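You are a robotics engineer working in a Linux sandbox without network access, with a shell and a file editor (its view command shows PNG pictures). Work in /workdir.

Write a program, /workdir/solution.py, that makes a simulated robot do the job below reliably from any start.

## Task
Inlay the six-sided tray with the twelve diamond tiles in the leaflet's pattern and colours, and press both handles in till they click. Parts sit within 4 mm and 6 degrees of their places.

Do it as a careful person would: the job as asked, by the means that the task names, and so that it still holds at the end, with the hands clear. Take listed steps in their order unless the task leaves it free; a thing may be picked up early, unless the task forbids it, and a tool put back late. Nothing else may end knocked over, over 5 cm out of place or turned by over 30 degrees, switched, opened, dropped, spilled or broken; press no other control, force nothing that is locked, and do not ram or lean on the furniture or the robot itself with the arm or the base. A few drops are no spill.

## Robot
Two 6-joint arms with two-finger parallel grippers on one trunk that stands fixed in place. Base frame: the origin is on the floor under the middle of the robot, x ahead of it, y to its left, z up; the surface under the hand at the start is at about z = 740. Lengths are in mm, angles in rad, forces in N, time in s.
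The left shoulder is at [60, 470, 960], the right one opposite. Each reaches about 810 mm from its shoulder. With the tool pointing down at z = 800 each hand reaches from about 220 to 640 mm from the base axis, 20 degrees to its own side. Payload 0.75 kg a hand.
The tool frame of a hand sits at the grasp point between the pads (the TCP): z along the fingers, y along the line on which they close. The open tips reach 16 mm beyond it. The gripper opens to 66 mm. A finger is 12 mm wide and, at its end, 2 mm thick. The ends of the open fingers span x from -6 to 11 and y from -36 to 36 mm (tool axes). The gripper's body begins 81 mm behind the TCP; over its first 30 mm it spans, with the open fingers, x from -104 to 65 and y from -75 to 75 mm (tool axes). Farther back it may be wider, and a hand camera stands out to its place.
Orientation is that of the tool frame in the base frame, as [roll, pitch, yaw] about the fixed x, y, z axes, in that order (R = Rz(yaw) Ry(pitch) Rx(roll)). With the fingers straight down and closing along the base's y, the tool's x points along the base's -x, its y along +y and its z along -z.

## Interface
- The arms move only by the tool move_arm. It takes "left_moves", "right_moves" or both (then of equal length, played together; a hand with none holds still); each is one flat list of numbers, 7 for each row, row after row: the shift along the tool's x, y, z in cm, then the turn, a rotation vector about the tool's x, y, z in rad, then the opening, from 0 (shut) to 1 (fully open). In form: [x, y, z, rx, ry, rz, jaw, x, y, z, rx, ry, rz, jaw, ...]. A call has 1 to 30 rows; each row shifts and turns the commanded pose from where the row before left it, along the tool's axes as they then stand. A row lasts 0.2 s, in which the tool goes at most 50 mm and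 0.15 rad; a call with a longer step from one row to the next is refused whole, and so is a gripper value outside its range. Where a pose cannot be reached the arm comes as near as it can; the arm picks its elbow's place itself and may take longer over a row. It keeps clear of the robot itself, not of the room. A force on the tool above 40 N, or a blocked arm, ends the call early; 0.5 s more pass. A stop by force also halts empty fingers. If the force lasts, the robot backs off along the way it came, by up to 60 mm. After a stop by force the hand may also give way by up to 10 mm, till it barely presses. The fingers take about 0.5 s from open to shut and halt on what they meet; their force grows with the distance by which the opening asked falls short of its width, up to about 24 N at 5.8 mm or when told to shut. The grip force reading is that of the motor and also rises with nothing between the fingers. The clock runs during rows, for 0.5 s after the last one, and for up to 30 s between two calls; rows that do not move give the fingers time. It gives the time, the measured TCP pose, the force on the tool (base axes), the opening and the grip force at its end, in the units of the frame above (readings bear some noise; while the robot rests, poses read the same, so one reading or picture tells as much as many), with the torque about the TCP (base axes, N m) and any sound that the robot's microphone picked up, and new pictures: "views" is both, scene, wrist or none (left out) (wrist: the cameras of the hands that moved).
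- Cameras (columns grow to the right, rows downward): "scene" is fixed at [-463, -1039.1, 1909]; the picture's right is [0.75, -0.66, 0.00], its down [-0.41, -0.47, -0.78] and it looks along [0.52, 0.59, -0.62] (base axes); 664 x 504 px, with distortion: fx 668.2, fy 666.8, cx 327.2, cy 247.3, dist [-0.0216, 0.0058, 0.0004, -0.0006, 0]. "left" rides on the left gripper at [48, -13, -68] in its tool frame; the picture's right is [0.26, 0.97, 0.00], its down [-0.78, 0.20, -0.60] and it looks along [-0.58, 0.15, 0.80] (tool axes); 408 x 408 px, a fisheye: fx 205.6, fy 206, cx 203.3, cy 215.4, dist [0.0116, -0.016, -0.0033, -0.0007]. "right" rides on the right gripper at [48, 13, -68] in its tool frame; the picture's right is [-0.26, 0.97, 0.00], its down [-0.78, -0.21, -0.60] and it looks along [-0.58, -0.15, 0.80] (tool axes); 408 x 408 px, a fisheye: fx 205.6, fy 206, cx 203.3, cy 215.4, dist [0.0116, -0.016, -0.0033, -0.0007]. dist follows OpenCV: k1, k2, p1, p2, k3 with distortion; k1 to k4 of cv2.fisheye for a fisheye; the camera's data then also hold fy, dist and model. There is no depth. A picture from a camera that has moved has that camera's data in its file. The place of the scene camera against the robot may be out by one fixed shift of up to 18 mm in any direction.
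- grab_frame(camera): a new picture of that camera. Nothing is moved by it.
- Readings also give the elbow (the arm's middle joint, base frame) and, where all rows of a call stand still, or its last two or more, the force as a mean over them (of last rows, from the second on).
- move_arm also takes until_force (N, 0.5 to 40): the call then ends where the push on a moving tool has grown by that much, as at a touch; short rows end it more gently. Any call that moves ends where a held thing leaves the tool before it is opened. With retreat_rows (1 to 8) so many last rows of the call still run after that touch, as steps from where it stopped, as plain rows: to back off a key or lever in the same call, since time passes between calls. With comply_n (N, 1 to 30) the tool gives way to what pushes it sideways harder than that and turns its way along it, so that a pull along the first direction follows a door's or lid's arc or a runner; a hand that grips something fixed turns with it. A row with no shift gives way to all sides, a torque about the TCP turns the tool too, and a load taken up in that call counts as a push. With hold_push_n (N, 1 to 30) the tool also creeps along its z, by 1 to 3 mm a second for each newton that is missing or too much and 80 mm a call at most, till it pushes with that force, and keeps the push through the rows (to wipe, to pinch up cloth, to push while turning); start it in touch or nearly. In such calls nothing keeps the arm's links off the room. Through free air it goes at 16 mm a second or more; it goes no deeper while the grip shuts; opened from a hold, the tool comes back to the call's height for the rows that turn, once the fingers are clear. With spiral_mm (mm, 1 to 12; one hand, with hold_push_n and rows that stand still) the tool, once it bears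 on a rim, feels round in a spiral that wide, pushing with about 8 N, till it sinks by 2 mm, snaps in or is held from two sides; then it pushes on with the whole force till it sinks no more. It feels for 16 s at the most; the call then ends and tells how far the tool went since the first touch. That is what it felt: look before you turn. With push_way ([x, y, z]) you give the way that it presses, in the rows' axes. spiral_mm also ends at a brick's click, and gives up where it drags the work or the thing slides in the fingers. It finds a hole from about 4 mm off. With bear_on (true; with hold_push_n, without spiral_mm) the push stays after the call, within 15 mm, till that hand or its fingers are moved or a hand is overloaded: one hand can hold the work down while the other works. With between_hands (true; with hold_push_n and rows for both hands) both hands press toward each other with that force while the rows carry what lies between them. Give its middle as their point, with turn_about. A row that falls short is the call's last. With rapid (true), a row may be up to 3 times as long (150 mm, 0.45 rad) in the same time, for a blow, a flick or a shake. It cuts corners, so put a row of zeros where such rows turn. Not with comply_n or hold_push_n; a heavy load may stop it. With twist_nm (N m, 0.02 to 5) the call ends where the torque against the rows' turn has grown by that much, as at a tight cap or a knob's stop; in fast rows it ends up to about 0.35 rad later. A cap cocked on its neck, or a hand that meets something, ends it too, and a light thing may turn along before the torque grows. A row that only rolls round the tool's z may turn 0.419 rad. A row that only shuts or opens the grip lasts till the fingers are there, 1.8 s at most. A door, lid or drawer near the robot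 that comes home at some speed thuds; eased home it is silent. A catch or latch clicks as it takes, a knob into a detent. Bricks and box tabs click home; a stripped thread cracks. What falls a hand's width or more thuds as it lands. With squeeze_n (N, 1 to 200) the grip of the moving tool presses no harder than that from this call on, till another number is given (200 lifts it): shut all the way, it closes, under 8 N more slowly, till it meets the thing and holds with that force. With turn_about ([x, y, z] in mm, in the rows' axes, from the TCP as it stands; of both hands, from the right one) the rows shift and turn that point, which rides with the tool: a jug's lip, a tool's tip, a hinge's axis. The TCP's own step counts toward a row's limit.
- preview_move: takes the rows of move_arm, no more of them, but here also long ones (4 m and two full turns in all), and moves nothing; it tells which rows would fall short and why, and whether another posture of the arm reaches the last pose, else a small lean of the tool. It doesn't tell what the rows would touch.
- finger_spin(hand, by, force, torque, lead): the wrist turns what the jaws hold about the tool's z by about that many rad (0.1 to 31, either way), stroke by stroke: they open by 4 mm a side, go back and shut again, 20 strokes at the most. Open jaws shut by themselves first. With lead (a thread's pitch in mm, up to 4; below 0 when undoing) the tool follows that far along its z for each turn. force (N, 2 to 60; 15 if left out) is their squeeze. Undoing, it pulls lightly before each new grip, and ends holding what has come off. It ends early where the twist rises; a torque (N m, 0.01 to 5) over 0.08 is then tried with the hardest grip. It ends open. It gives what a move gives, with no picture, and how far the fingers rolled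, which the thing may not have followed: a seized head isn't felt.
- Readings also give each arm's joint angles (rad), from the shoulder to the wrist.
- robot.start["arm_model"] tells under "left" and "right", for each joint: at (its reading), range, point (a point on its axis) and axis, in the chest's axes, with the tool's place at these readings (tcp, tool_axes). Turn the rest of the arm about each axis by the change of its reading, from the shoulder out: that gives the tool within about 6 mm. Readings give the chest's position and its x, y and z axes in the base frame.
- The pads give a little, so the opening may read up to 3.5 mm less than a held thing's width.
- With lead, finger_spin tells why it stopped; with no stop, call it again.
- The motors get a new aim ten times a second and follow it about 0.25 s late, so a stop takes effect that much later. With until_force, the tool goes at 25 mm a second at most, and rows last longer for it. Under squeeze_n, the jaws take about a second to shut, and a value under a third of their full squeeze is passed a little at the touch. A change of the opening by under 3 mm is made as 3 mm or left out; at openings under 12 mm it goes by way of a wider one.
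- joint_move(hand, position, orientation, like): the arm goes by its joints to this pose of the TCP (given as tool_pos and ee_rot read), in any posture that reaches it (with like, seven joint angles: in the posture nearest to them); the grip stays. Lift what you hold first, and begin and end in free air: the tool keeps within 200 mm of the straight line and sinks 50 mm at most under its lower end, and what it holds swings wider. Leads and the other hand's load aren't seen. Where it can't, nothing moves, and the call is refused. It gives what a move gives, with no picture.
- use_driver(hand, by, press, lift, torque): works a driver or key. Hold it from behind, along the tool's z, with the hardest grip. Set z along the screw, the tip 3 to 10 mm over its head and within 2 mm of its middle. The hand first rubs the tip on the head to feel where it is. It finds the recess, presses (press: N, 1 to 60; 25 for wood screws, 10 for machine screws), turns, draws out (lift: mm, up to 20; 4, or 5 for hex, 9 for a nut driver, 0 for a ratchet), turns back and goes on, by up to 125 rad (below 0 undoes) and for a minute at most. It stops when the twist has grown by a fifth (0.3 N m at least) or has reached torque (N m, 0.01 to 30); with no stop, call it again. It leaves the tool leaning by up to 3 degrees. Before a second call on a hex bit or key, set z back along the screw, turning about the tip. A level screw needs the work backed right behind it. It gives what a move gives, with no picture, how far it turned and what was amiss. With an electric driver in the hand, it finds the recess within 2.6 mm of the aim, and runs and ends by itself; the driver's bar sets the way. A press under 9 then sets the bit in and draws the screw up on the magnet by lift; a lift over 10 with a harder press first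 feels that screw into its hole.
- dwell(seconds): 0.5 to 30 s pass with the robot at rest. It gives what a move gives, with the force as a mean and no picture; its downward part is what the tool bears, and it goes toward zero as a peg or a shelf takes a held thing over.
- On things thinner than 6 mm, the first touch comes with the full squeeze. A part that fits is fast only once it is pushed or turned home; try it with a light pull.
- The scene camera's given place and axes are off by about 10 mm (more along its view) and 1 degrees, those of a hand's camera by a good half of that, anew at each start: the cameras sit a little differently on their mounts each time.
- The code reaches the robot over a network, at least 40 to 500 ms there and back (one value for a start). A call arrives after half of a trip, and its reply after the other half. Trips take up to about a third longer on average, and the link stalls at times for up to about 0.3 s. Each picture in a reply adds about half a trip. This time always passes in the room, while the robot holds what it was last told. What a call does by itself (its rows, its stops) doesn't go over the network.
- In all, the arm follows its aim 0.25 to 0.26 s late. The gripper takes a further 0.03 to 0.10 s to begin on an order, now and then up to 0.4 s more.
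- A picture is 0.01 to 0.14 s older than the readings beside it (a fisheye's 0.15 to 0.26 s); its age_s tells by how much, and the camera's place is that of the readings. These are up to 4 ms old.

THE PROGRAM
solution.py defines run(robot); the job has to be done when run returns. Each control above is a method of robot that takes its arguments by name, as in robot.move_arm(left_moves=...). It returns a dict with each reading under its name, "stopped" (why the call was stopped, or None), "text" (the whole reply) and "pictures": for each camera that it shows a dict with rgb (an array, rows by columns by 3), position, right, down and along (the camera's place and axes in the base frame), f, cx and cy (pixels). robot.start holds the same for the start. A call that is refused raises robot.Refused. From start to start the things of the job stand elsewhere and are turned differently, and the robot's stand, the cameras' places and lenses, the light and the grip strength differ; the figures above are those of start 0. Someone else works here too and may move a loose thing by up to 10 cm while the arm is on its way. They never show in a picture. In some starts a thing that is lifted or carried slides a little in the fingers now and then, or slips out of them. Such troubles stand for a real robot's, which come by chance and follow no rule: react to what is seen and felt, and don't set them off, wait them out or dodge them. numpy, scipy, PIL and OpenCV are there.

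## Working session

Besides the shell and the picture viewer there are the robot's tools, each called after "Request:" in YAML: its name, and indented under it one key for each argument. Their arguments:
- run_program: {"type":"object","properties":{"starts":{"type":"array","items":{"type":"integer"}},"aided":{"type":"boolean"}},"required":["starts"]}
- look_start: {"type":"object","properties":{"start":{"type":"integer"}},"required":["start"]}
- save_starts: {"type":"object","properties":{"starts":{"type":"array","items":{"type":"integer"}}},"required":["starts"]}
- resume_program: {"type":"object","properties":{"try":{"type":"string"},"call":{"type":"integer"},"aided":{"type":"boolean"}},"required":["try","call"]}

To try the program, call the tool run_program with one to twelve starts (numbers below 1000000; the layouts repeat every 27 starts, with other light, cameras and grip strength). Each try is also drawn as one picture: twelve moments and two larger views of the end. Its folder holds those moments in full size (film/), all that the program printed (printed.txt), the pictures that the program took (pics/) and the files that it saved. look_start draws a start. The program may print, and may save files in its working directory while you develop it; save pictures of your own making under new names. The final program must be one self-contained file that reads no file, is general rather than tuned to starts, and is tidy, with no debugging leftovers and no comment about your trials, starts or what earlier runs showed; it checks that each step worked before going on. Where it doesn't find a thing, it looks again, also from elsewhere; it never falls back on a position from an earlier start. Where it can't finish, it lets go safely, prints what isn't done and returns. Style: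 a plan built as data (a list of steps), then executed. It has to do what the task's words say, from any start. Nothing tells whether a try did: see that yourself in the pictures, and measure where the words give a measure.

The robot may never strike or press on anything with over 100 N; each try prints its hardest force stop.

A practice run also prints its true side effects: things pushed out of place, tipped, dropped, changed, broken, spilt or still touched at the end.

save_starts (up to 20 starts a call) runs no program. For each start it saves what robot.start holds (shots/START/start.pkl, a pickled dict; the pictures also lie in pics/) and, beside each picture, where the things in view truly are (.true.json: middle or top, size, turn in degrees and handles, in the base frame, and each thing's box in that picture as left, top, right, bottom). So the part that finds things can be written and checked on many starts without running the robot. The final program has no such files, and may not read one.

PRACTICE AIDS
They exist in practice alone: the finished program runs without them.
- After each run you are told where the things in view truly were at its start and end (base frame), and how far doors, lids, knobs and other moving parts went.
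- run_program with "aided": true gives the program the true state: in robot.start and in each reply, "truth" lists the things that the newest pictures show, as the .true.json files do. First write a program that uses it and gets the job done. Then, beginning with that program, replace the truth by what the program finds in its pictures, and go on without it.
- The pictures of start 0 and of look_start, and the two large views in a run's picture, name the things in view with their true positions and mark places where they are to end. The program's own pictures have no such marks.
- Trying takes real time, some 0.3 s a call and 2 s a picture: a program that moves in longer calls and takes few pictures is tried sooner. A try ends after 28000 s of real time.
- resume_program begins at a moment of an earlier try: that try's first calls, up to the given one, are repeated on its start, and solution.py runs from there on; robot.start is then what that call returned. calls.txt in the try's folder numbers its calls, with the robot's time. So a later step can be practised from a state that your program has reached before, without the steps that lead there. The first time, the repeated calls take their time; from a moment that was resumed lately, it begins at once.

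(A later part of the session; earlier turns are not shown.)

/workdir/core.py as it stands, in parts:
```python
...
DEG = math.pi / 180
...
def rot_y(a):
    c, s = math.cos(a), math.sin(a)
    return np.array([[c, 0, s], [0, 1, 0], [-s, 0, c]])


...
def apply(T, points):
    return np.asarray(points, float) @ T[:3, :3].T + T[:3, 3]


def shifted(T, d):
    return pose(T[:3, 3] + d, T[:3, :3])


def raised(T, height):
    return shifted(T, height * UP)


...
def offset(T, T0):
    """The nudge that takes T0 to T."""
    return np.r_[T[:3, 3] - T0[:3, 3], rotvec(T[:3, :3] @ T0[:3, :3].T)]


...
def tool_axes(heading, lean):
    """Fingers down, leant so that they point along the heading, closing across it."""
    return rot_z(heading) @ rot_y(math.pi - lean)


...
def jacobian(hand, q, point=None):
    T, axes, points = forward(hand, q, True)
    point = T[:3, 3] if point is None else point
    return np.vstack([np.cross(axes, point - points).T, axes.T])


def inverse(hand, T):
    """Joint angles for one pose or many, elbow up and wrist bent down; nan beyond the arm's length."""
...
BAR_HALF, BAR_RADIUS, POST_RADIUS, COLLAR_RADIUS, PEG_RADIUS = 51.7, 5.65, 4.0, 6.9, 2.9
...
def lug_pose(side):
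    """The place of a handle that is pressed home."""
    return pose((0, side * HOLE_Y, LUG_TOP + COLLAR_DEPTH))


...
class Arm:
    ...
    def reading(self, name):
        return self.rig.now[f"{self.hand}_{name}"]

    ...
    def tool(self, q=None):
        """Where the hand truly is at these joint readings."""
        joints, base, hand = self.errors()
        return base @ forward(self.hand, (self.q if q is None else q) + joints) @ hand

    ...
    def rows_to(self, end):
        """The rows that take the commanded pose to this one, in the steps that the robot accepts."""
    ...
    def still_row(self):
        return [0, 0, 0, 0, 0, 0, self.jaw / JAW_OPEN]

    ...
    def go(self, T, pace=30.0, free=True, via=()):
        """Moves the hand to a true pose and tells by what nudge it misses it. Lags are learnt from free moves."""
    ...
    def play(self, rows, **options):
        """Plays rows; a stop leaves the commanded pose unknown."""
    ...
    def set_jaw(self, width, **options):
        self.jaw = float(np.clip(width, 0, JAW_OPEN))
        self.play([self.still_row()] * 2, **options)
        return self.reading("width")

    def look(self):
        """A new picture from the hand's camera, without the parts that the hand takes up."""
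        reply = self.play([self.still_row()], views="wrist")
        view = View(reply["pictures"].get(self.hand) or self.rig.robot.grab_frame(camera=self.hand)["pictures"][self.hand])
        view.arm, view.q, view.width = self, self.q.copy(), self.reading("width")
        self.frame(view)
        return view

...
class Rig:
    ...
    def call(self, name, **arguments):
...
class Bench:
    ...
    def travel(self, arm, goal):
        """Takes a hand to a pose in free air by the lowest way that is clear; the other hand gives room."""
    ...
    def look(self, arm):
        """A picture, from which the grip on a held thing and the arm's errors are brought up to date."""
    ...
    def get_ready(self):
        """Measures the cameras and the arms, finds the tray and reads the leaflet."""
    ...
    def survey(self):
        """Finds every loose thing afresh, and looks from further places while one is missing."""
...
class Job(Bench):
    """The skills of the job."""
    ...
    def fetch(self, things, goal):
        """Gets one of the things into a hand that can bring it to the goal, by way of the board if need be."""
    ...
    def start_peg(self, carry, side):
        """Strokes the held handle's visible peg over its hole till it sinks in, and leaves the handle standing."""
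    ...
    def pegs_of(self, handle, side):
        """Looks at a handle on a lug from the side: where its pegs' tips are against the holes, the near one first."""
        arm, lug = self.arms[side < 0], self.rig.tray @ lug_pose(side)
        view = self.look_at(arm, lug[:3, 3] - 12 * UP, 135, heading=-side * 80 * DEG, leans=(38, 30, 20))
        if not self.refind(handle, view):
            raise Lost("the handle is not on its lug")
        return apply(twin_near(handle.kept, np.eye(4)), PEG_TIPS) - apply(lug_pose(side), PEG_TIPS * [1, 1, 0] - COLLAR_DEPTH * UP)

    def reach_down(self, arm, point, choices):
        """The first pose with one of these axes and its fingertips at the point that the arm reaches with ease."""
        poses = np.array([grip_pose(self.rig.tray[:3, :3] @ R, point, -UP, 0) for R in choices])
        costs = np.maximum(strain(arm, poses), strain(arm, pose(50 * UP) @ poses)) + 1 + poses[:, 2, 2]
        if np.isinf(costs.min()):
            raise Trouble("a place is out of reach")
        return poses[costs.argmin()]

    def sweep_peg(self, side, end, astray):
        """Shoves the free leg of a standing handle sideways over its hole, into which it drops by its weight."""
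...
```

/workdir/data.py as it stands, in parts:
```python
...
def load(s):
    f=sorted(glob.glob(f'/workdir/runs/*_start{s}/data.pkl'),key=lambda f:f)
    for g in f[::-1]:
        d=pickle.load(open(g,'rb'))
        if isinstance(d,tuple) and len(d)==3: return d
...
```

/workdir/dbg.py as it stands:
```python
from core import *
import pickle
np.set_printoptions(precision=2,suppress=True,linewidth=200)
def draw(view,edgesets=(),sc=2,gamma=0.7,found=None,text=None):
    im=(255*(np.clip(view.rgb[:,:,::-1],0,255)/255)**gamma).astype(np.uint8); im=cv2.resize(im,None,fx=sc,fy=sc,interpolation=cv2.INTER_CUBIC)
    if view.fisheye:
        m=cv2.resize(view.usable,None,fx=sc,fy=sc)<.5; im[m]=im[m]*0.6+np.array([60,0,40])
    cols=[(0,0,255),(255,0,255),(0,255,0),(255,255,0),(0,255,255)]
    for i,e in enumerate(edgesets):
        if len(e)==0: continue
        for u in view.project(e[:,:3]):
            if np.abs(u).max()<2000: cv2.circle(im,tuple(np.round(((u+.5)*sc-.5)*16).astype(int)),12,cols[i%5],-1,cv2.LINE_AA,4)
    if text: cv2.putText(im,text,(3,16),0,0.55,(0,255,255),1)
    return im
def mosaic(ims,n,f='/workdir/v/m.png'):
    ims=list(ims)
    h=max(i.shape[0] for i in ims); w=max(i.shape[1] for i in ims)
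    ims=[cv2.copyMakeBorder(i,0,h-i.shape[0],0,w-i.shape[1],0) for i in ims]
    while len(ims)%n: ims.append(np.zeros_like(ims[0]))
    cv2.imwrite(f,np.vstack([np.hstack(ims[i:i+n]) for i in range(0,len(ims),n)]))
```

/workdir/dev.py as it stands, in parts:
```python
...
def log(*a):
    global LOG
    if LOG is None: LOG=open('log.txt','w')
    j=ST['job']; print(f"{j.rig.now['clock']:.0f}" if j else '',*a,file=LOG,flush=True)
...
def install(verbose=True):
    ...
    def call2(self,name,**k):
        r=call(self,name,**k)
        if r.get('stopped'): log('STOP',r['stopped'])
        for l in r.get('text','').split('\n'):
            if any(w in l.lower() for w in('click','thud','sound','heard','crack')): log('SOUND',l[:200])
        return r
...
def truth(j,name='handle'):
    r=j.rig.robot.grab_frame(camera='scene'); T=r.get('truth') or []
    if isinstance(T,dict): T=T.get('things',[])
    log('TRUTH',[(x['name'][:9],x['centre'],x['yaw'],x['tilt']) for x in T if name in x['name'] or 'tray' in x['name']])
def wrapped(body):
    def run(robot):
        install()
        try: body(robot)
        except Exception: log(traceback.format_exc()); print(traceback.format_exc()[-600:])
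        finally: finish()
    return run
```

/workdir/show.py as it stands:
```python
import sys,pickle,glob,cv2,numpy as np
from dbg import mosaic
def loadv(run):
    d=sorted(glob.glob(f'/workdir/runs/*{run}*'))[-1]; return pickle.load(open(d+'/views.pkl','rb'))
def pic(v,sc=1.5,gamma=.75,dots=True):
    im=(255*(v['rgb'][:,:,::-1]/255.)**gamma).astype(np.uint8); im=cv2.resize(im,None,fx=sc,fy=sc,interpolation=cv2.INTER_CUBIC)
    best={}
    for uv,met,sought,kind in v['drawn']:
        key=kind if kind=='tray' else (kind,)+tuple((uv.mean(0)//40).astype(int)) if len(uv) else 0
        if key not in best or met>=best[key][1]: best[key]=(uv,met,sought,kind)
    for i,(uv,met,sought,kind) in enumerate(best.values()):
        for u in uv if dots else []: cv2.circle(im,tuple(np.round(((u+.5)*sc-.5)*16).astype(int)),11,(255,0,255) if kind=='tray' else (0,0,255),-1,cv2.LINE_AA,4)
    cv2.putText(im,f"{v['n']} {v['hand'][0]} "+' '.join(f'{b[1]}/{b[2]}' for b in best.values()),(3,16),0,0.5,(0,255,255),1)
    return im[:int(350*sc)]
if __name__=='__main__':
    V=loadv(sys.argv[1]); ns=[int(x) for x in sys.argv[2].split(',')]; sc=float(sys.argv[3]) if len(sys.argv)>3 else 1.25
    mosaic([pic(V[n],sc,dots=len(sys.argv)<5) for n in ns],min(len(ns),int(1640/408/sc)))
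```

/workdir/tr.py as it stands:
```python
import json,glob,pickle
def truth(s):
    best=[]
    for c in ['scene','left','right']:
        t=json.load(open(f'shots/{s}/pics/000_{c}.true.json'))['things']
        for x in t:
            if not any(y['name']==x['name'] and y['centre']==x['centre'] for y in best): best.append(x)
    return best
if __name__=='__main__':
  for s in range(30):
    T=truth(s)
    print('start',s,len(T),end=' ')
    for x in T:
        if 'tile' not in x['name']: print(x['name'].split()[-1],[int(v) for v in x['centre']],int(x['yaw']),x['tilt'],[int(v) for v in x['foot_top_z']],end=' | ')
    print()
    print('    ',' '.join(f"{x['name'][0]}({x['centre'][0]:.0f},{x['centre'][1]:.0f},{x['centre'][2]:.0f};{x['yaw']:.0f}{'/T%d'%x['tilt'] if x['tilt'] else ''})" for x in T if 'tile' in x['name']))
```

View /workdir/v/m.png

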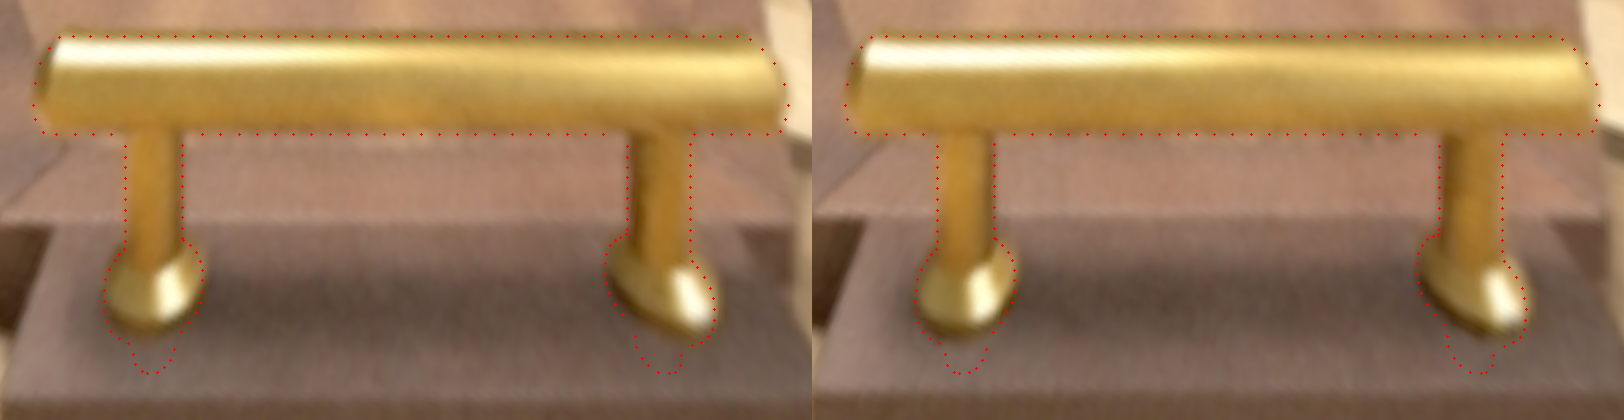

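```bash
cd /workdir && cat >> dev.py <<'EOF'
class Counter:
    """counts robot calls so that a run can be resumed from a checkpoint"""
    def __init__(s,r,n=0): s.__dict__.update(r=r,n=n)
    def __getattr__(s,k):
        a=getattr(s.r,k)
        if k in('Refused','start') or not callable(a): return a
        def f(*x,**y):
            s.__dict__['n']+=1; return a(*x,**y)
        return f
def checkpoint(j,name):
    r=j.rig.robot; now=j.rig.now; j.rig.robot=None; j.rig.now=None
    pickle.dump((j,r.n),open(f'cp_{name}.pkl','wb')); j.rig.robot=r; j.rig.now=now; log('CHECKPOINT',name,'call',r.n)
def restore(robot,path):
    j,n=pickle.load(open('/workdir/runs/'+path,'rb')); robot.__dict__['n']=n; j.rig.robot=robot; j.rig.now=robot.start; ST['job']=j; return j
EOF
sed -i 's/try: body(robot)/try: body(Counter(robot))/' dev.py
sed -i "s/('click','thud'/('snap','click','thud'/" dev.py
cat > solution.py <<'EOF'
import sys; sys.path.insert(0,'/workdir')
from dev import *
def body(robot):
    j=Job(robot); j.get_ready(); j.survey(); rec=[]
    for side in (-1,):
        hs=[t for t in j.things if isinstance(t,Handle) and t.home is None]
        carry=j.fetch(hs,raised(j.rig.tray@lug_pose(side),10)); h=carry.thing
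        j.start_peg(carry,side); truth(j)
        for k in range(4):
            pegs=j.pegs_of(h,side)
            if pegs[:,2].max()<-3: break
            k=pegs[:,2].argmax(); j.sweep_peg(side,(-1,1)[k],pegs[k,1]); truth(j)
        checkpoint(j,'in')
        arm, tray = j.arms[side < 0], j.rig.tray
        T = j.reach_down(arm, apply(tray @ lug_pose(side), [0, 0, BAR_RADIUS]),
                            [rot_y(-lean * DEG) @ tool_axes(-side * math.pi / 2, 0) for lean in range(0, 31, 5)])
        j.travel(arm, raised(T, 50)); j.look(arm); arm.set_jaw(0); arm.go(raised(T, 4), 6, via=[raised(T, 20)])
        arm.go(raised(T,-4),4,free=False)
        for k in range(14):
            F=np.array(arm.reading('wrist_force')); d=offset(arm.tool(),T)
            q=inverse(arm.hand,arm.command); tau=jacobian(arm.hand,arm.q).T@np.r_[F,np.array(arm.reading('moment'))*1000]/1000
            log('P',k,'F',F,'M',arm.reading('moment'),'at',d[:3].round(1),(d[3:]/DEG).round(1),'dq',((arm.q-q)*1000).round(0),'tau',tau.round(2)); rec.append((arm.q-q,tau))
            if F[2]>33: break
            r=arm.play(arm.rows_to(shifted(arm.command,np.r_[np.clip(F[:2]*0.8-d[:2]*.5,-4,4),-4.5]))+[arm.still_row()]*3)
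        truth(j); r=j.rig.call('dwell',seconds=3); log(r['text'][-400:])
        arm.go(raised(T,50),15,free=False); truth(j)
        pickle.dump(rec,open('rec.pkl','wb'))
run=wrapped(body)
EOF
```

```text
(no output)
```

Request:
run_program:
  starts: [9,20]
  aided: true

```text
start 9: the program ran to its end; ended at 239 s after 108 calls; force stops 0; side effects: none; picture: runs/024_start9/film.png
truly, at the start (base frame, mm): cream diamond tile middle [309.0, 265.0, 761.0], turned -69.0 degrees; cream diamond tile middle [540.0, -144.0, 761.0], turned 153.0 degrees; cream diamond tile middle [448.0, 427.0, 761.0], turned -88.0 degrees; cream diamond tile middle [448.0, -277.0, 761.0], turned -93.0 degrees; green diamond tile middle [438.0, -157.0, 761.0], turned -95.0 degrees; green diamond tile middle [526.0, 307.0, 761.0], turned -88.0 degrees; green diamond tile middle [536.0, -277.0, 761.0], turned -93.0 degrees; green diamond tile middle [324.0, 468.0, 761.0], turned 33.0 degrees; blue diamond tile middle [550.0, 470.0, 761.0], turned -25.0 degrees; blue diamond tile middle [350.0, -157.0, 761.0], turned -93.0 degrees; blue diamond tile middle [438.0, 307.0, 761.0], turned -86.0 degrees; blue diamond tile middle [355.0, -326.0, 761.0], turned -112.0 degrees; brass handle middle [621.0, 323.0, 762.0], turned -87.0 degrees; brass handle middle [631.0, -300.0, 762.0], turned -40.0 degrees; six-sided tray middle [495.0, 75.0, 765.0], turned -90.0 degrees; inlay carrying board middle [475.0, 75.0, 753.0], turned -90.0 degrees
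truly, at the end (base frame, mm): cream diamond tile middle [309.0, 265.0, 761.0], turned -69.0 degrees; cream diamond tile middle [540.0, -144.0, 761.0], turned 153.0 degrees; cream diamond tile middle [448.0, 427.0, 761.0], turned -88.0 degrees; cream diamond tile middle [448.0, -277.0, 761.0], turned -93.0 degrees; green diamond tile middle [438.0, -157.0, 761.0], turned -95.0 degrees; green diamond tile middle [526.0, 307.0, 761.0], turned -88.0 degrees; green diamond tile middle [536.0, -277.0, 761.0], turned -93.0 degrees; green diamond tile middle [324.0, 468.0, 761.0], turned 33.0 degrees; blue diamond tile middle [550.0, 470.0, 761.0], turned -25.0 degrees; blue diamond tile middle [350.0, -157.0, 761.0], turned -93.0 degrees; blue diamond tile middle [438.0, 307.0, 761.0], turned -86.0 degrees; blue diamond tile middle [355.0, -326.0, 761.0], turned -112.0 degrees; brass handle middle [496.0, -50.0, 789.0], turned 90.0 degrees; brass handle middle [631.0, -300.0, 762.0], turned -40.0 degrees; six-sided tray middle [496.0, 74.0, 765.0], turned -90.0 degrees; inlay carrying board middle [475.0, 75.0, 753.0], turned -90.0 degrees

start 20: the program ran to its end; ended at 170 s after 68 calls; force stops 0; side effects: inlay handle1 is still touched; picture: runs/024_start20/film.png
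truly, at the start (base frame, mm): cream diamond tile middle [350.0, 257.0, 761.0], turned -86.0 degrees; cream diamond tile middle [560.0, -173.0, 761.0], turned -90.0 degrees; cream diamond tile middle [448.0, 377.0, 761.0], turned -88.0 degrees; cream diamond tile middle [448.0, -327.0, 761.0], turned -93.0 degrees; green diamond tile middle [438.0, -207.0, 761.0], turned -95.0 degrees; green diamond tile middle [522.0, 421.0, 761.0], turned 94.0 degrees; green diamond tile middle [576.0, -400.0, 761.0], turned 3.0 degrees; green diamond tile middle [339.0, 380.0, 761.0], turned 7.0 degrees; blue diamond tile middle [633.0, 446.0, 761.0], turned 18.0 degrees; blue diamond tile middle [350.0, -207.0, 761.0], turned -93.0 degrees; blue diamond tile middle [438.0, 257.0, 761.0], turned -86.0 degrees; blue diamond tile middle [333.0, -364.0, 761.0], turned -100.0 degrees; brass handle middle [715.0, 317.0, 747.0], turned -10.0 degrees; brass handle middle [610.0, -305.0, 781.0], turned 0.0 degrees; six-sided tray middle [495.0, 25.0, 765.0], turned -90.0 degrees; inlay carrying board middle [475.0, 25.0, 753.0], turned -90.0 degrees
truly, at the end (base frame, mm): cream diamond tile middle [350.0, 257.0, 761.0], turned -86.0 degrees; cream diamond tile middle [560.0, -173.0, 761.0], turned -90.0 degrees; cream diamond tile middle [448.0, 377.0, 761.0], turned -88.0 degrees; cream diamond tile middle [448.0, -327.0, 761.0], turned -93.0 degrees; green diamond tile middle [438.0, -207.0, 761.0], turned -95.0 degrees; green diamond tile middle [522.0, 421.0, 761.0], turned 94.0 degrees; green diamond tile middle [576.0, -400.0, 761.0], turned 3.0 degrees; green diamond tile middle [339.0, 380.0, 761.0], turned 7.0 degrees; blue diamond tile middle [633.0, 446.0, 761.0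], turned 18.0 degrees; blue diamond tile middle [350.0, -207.0, 761.0], turned -93.0 degrees; blue diamond tile middle [438.0, 257.0, 761.0], turned -86.0 degrees; blue diamond tile middle [333.0, -364.0, 761.0], turned -100.0 degrees; brass handle middle [715.0, 317.0, 747.0], turned -10.0 degrees; brass handle middle [493.0, -116.0, 830.0], turned 76.0 degrees; six-sided tray middle [495.0, 25.0, 765.0], turned -90.0 degrees; inlay carrying board middle [475.0, 25.0, 753.0], turned -90.0 degrees
  self.look(arm)
    ~~~~~~~~~^^^^^
  File "/workdir/core.py", line 1311, in look
    self.check_grip(view)
    ~~~~~~~~~~~~~~~^^^^^^
  File "/workdir/dev.py", line 67, in cg2
    g=view.arm.grip; cg(self,view); d=offset(inv(view.arm.grip),inv(g)); log(' '*DEPTH[0]+' grip',fmt(view),'shift(tool)',d[:3].round(1),'turn',(d[3:]/DEG).round(1),[x[1:3] for x in view.drawn],'w',view.width)
                     ~~^^^^^^^^^^^
  File "/workdir/core.py", line 1356, in check_grip
    raise Trouble(f"the {thing} cannot be made out in the fingers")
core.Trouble: the handle cannot be made out in the fingers
```

```bash
cd /workdir && grep " P \|SOUND\|STROKE\|TRUTH\|pegs_of =\|CHECK" runs/024_start9/log.txt | cut -c1-230| sed 's/  */ /g'; sed -n '/> fetch/,$p' runs/024_start20/log.txt | cut -c1-200| sed 's/  */ /g' | head -n 14; python show.py 024_start20 25,26 1.5
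```

```text
182 STROKE 0 31 [-0.1 -0.6 -5.2] [-0.3 8.5 0. ]
191 TRUTH [('brass han', [495.0, -50.0, 790.0], 90.0, 0), ('brass han', [631.0, -300.0, 762.0], -40.0, 91), ('six-sided', [495.0, 74.0, 765.0], -90.0, 0), ('tray leaf', [766.0, 74.0, 873.0], -90.0, 0)]
207 CHECKPOINT in call 89
218 P 0 F [-2.4 -1.4 7. ] M [-0.05, 0.03, 0.01] at [0.3 0.8 2.7] [ 0.1 -0.5 0.1] dq [ 5. 1. -0. -2. 8. -6.] tau [ 0.43 -3.82 -1.55 -0.16 0.24 -0.03]
219 P 1 F [-0.1 1.8 11.5] M [-0.11, 0.01, 0.0] at [0.2 3. 2.5] [ 0.5 -1.1 0.3] dq [ 7. 3. -16. -5. 10. -5.] tau [ 0.82 -7.03 -4.14 -0.45 -0.7 -0.04]
221 P 2 F [-2. 0.1 14.1] M [-0.12, 0.02, -0.02] at [-0.2 4. 1.8] [ 0.8 -1.3 0.4] dq [ 9. -4. -16. -5. 11. -6.] tau [ 0.88 -8.26 -4.3 -0.47 -0.33 -0.02]
222 P 3 F [-2.4 0.3 15.3] M [-0.11, 0.03, -0.04] at [-0.3 4.2 1.8] [ 1. -1.7 0.4] dq [ 10. -6. -26. -7. 15. -6.] tau [ 1.12 -8.97 -4.69 -0.45 -0.39 -0. ]
224 P 4 F [-0.8 1.4 17.5] M [-0.14, 0.02, -0.08] at [-0.2 3.9 1.8] [ 1.6 -2.2 0.5] dq [ 9. -13. -26. -8. 9. -4.] tau [ 0.86 -10.53 -5.96 -0.68 -0.84 0.02]
225 P 5 F [-2.6 -0.9 20.5] M [-0.17, 0.01, -0.03] at [-0.2 4.1 1.4] [ 1.7 -2.3 0.4] dq [ 10. -16. -34. -8. 18. -6.] tau [ 0.7 -11.94 -6.13 -0.84 -0.42 -0.04]
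226 P 6 F [-2.7 0.3 22.6] M [-0.18, -0.02, -0.08] at [-0.2 3.8 1.3] [ 2.2 -2.9 0.8] dq [ 11. -22. -36. -11. 10. -9.] tau [ 1.21 -13.33 -7.13 -0.84 -0.76 0. ]
228 SOUND heard: snap
228 P 7 F [-4.3 -3.4 26. ] M [-0.12, -0.04, 0.01] at [-0.6 0.5 0.7] [ 2.2 -3.4 0.7] dq [ 8. -32. -28. -18. 9. -5.] tau [ 0.39 -14.86 -7.19 -1.14 -0.24 -0.06]
229 P 8 F [-2.5 -0.8 27.4] M [-0.21, -0.03, -0.05] at [-0.7 0.1 1.1] [ 2.7 -3.8 0.7] dq [ 7. -33. -42. -17. 12. -7.] tau [ 0.67 -16.04 -8.53 -1.25 -0.87 -0.04]
231 P 9 F [-4.3 -1.2 31.7] M [-0.24, -0.03, -0.09] at [-0.7 0. 0.7] [ 2.9 -4. 0.7] dq [ 6. -37. -47. -16. 16. -11.] tau [ 1.23 -18.4 -9.55 -1.28 -0.84 -0.02]
232 P 10 F [-4.3 -0.9 33.5] M [-0.25, -0.08, -0.06] at [-0.5 0. 0.5] [ 3.4 -4.6 0.7] dq [ 3. -43. -50. -20. 12. -9.] tau [ 1.38 -19.54 -10.29 -1.41 -1.07 -0.06]
232 TRUTH [('brass han', [496.0, -50.0, 789.0], 90.0, 0), ('brass han', [631.0, -300.0, 762.0], -40.0, 91), ('six-sided', [496.0, 74.0, 765.0], -90.0, 0)]
239 TRUTH [('brass han', [496.0, -50.0, 789.0], 90.0, 0), ('brass han', [631.0, -300.0, 762.0], -40.0, 91), ('six-sided', [496.0, 74.0, 765.0], -90.0, 0)]
121 > fetch 
121 > pick <0.59 brass(612.3,-307.3,798.3 y90.1 t0.9) R w12/24 c0.00 tool-tilt61 ->(498.1,-100.4,815.2 y180.0 t0.0)>
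135 tray view24 87 127 [ 6.3 -1.6 -0.6] [-0.17 -0.72 -0.42]
135 refind view24 brass(610.1,-305.1,796.9 y90.3 t0.1) True (119, 200) [-2.2 2.2 -1.5] [0.5 0.9 0.2]
139 refind view25 brass(609.6,-305.4,797.5 y89.0 t1.8) True (92, 152) [-0.5 -0.4 0.6] [-0. -1.9 -1.3]
141 go R (597.3,-305.2,804.1 y-91.0 t61.8) miss [0.3 1.9 0.5] [-0.2 -0.2 0.5] F [-2.5, -2.1, 1.2]
143 go R (604.3,-305.3,800.3 y-91.0 t61.8) miss [0.3 0.2 1.2] [ 0.2 -0.3 -0.2] F [-2.4, -1.5, 2.0]
144 < set_jaw R 0 = 11.60 
147 < pick = True 
147 < fetch = <0.59 brass(609.6,-305.4,797.5 y89.0 t1.8) R w12/24 c0.00 tool-tilt62 ->(498.1,-100.4,815.2 y180.0 t0.0)> 
147 > start_peg <0.59 brass(609.6,-305.4,797.5 y89.0 t1.8) R w12/24 c0.00 tool-tilt62 ->(498.1,-100.4,815.2 y180.0 t0.0)> -1
163 grip view26 shift(tool) [1.5 1. 7.6] turn [ 14. -11.8 -0.4] [(53, 114), (70, 112)] w 11.9
163 tray view26 116 172 [-1.9 -1.2 -1.5] [-0.15 0.28 0.22]
168 go R (497.1,-110.6,845.0 y-9.4 t45.5) miss [1.1 0.6 1.4] [ 0.2 -0.1 -0.1] F [3.6, 1.5, -2.3]
```

View /workdir/v/m.png

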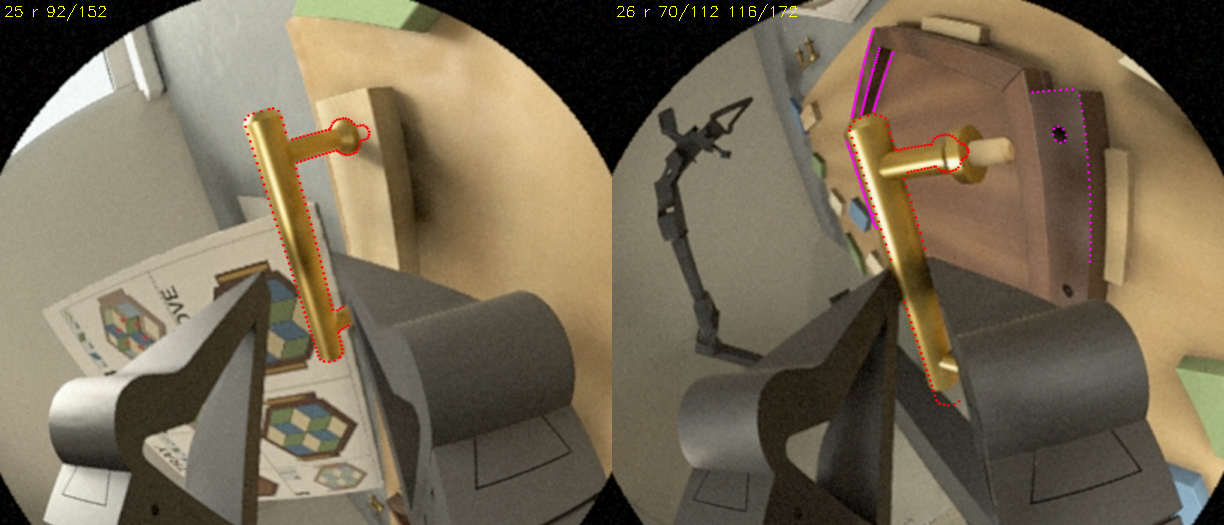

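```bash
cd /workdir && cat fake.py t12.py; python - <<'EOF'
import json,glob
for L in range(27):
    seen={}
    for f in glob.glob(f'shots/{L}/pics/*.true.json')+glob.glob(f'shots/{L}/*.true.json'):
        d=json.load(open(f)); d=d['things'] if isinstance(d,dict) else d
        for t in d: seen[(t['name'],tuple(t['centre']))]=t
    T=[t for t in seen.values() if 'six-sided' in t['name']][0]['centre']
    print(L,'tray',int(T[0]),int(T[1]),' '.join(f"H({t['centre'][0]:.0f},{t['centre'][1]:.0f},{t['centre'][2]:.0f} y{t['yaw']:.0f} t{t['tilt']})" for t in seen.values() if 'handle' in t['name']),' '.join(f"T({t['centre'][0]:.0f},{t['centre'][1]:.0f},{t['centre'][2]:.0f} t{t['tilt']})" for t in seen.values() if 'tile' in t['name'] and abs(t['centre'][2]-761)>1))
EOF
```

```text
import pickle,types
from core import *
from tr import truth
def handle_pose(x,flip=0):
    """truth: yaw 0 = bar along y; centre of bounding box"""
    best=None
    for s in (1,-1):
        R=rot_z((x['yaw']-90)*DEG)@rot_x(s*x['tilt']*DEG)
        T=pose(np.array(x['centre'])+R@np.array([0,0,16.5]),R)
        if s==(1 if not flip else -1): best=T
    return best
def make(s,pull=0,flip=0):
    robot=types.SimpleNamespace(start=pickle.load(open(f'/workdir/shots/{s}/start.pkl','rb')))
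    j=Job(robot); T=truth(s); tr=[x for x in T if x['name']=='six-sided tray'][0]
    j.rig.state[:3]=[tr['centre'][0]-pull,tr['centre'][1],0]; j.board=j.rig.tray@pose((-20,0,0)); j.leaflet=flat_pose(tr['centre'][0]+290,tr['centre'][1],740,0)
    for x in T:
        if 'tile' in x['name']: j.things.append(Tile(j.rig,x['name'].split()[0],flat_pose(x['centre'][0]-pull,x['centre'][1],x['centre'][2]+6,x['yaw']*DEG)))
        if 'handle' in x['name']:
            rel=j.relief(); c=[shifted(handle_pose(x,f),(-pull,0,0)) for f in (0,1)]
            def misfit(T):
                P=apply(T,Handle.POINTS); g=P[:,2]-Handle.RADII-rel.height(P); bar=np.abs(Handle.POINTS[:,2])<1
                return abs(g.min())+abs(g[~bar&(Handle.POINTS[:,2]<-20)].min())*.3+abs(g[bar].min())*.3
            c.sort(key=misfit); T=c[flip] if misfit(c[1])-misfit(c[0])<1 else c[0]
            j.things.append(Handle(j.rig,'brass',T))
    return j
from fake import *
from dev import fp,fmt
for s in range(27):
 o=[]
 for flip in (0,1):
  j=make(s,pull=0); tx=j.rig.tray[0,3]
  j=make(s,pull=max(0,tx-495),flip=flip)
  j.things=[t for t in j.things if isinstance(t,Handle)]
  for h in j.things:
        side=np.sign(h.place[1]-j.rig.tray[1,3])
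        w=Ways(j,h,raised(j.rig.tray@lug_pose(side),5)); c=w.direct(); r=None if c else w.relay()
        def d(c): 
            H=c.thing.T@c.grip.T; G=c.goal@c.grip.T; return f"{c.cost:.1f} w{c.grip.width:.0f} {math.acos(-H[2,2])/DEG:.0f}>{math.acos(-G[2,2])/DEG:.0f}"
        o.append('D '+d(c) if c else 'R '+d(r) if r else 'NONE')
 print(s,o[0::2],o[1::2])
0 tray 545 25 H(698,417,762 y-156 t91) H(714,-334,753 y0 t60) 
1 tray 595 25 H(741,282,762 y125 t91) H(708,-195,762 y-155 t91) 
2 tray 495 -25 H(687,334,747 y177 t91) H(604,-241,762 y-17 t91) 
3 tray 595 75 H(710,405,781 y0 t0) H(756,-218,758 y2 t79) 
4 tray 595 25 H(676,395,770 y48 t86) H(695,-459,747 y-87 t91) T(448,-417,756 t26)
5 tray 545 -25 H(731,289,747 y-179 t91) H(692,-285,762 y-139 t91) 
6 tray 495 -25 H(711,374,747 y-12 t91) H(619,-269,762 y-78 t91) T(578,-460,759 t21) T(348,-464,758 t18)
7 tray 445 125 H(594,388,762 y151 t91) H(616,-241,754 y-7 t63) T(488,-310,759 t36) T(530,565,757 t26)
8 tray 595 75 H(680,292,762 y176 t91) H(757,-264,756 y3 t128) 
9 tray 495 75 H(621,323,762 y-87 t91) H(631,-300,762 y-40 t91) 
10 tray 495 -25 H(654,350,755 y-58 t91) H(610,-355,781 y0 t0) 
11 tray 495 75 H(680,374,747 y-177 t91) H(661,-283,753 y0 t60) 
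12 tray 495 75 H(656,398,756 y0 t126) H(637,-209,778 y3 t0) 
13 tray 495 75 H(659,374,757 y0 t72) H(713,-263,747 y7 t91) 
14 tray 495 -25 H(679,383,747 y176 t91) H(658,-317,758 y7 t133) T(349,-464,758 t24)
15 tray 495 75 H(667,372,754 y-3 t64) H(645,-212,758 y-68 t85) T(460,-371,755 t22)
16 tray 495 75 H(677,372,747 y179 t91) H(436,-367,753 y-91 t60) 
17 tray 495 -75 H(691,207,747 y171 t91) H(660,-370,756 y8 t128) 
18 tray 495 -25 H(657,305,756 y1 t126) H(634,-404,761 y69 t89) 
19 tray 495 -25 H(692,329,747 y180 t91) H(524,-461,756 y-90 t126) 
20 tray 495 25 H(715,317,747 y-10 t91) H(610,-305,781 y0 t0) 
21 tray 545 25 H(660,355,781 y0 t0) H(692,-391,762 y94 t91) 
22 tray 495 75 H(661,380,755 y6 t123) H(609,-135,762 y-167 t91) T(355,520,756 t18)
23 tray 495 -25 H(649,227,757 y63 t77) H(623,-420,762 y-59 t91) T(662,-309,757 t19)
24 tray 595 -25 H(710,305,781 y0 t0) H(727,-416,762 y-64 t91) 
25 tray 545 -75 H(687,343,753 y52 t60) H(692,-510,753 y-31 t60) 
26 tray 495 -25 H(664,335,754 y6 t63) H(646,-407,758 y56 t85) 
```

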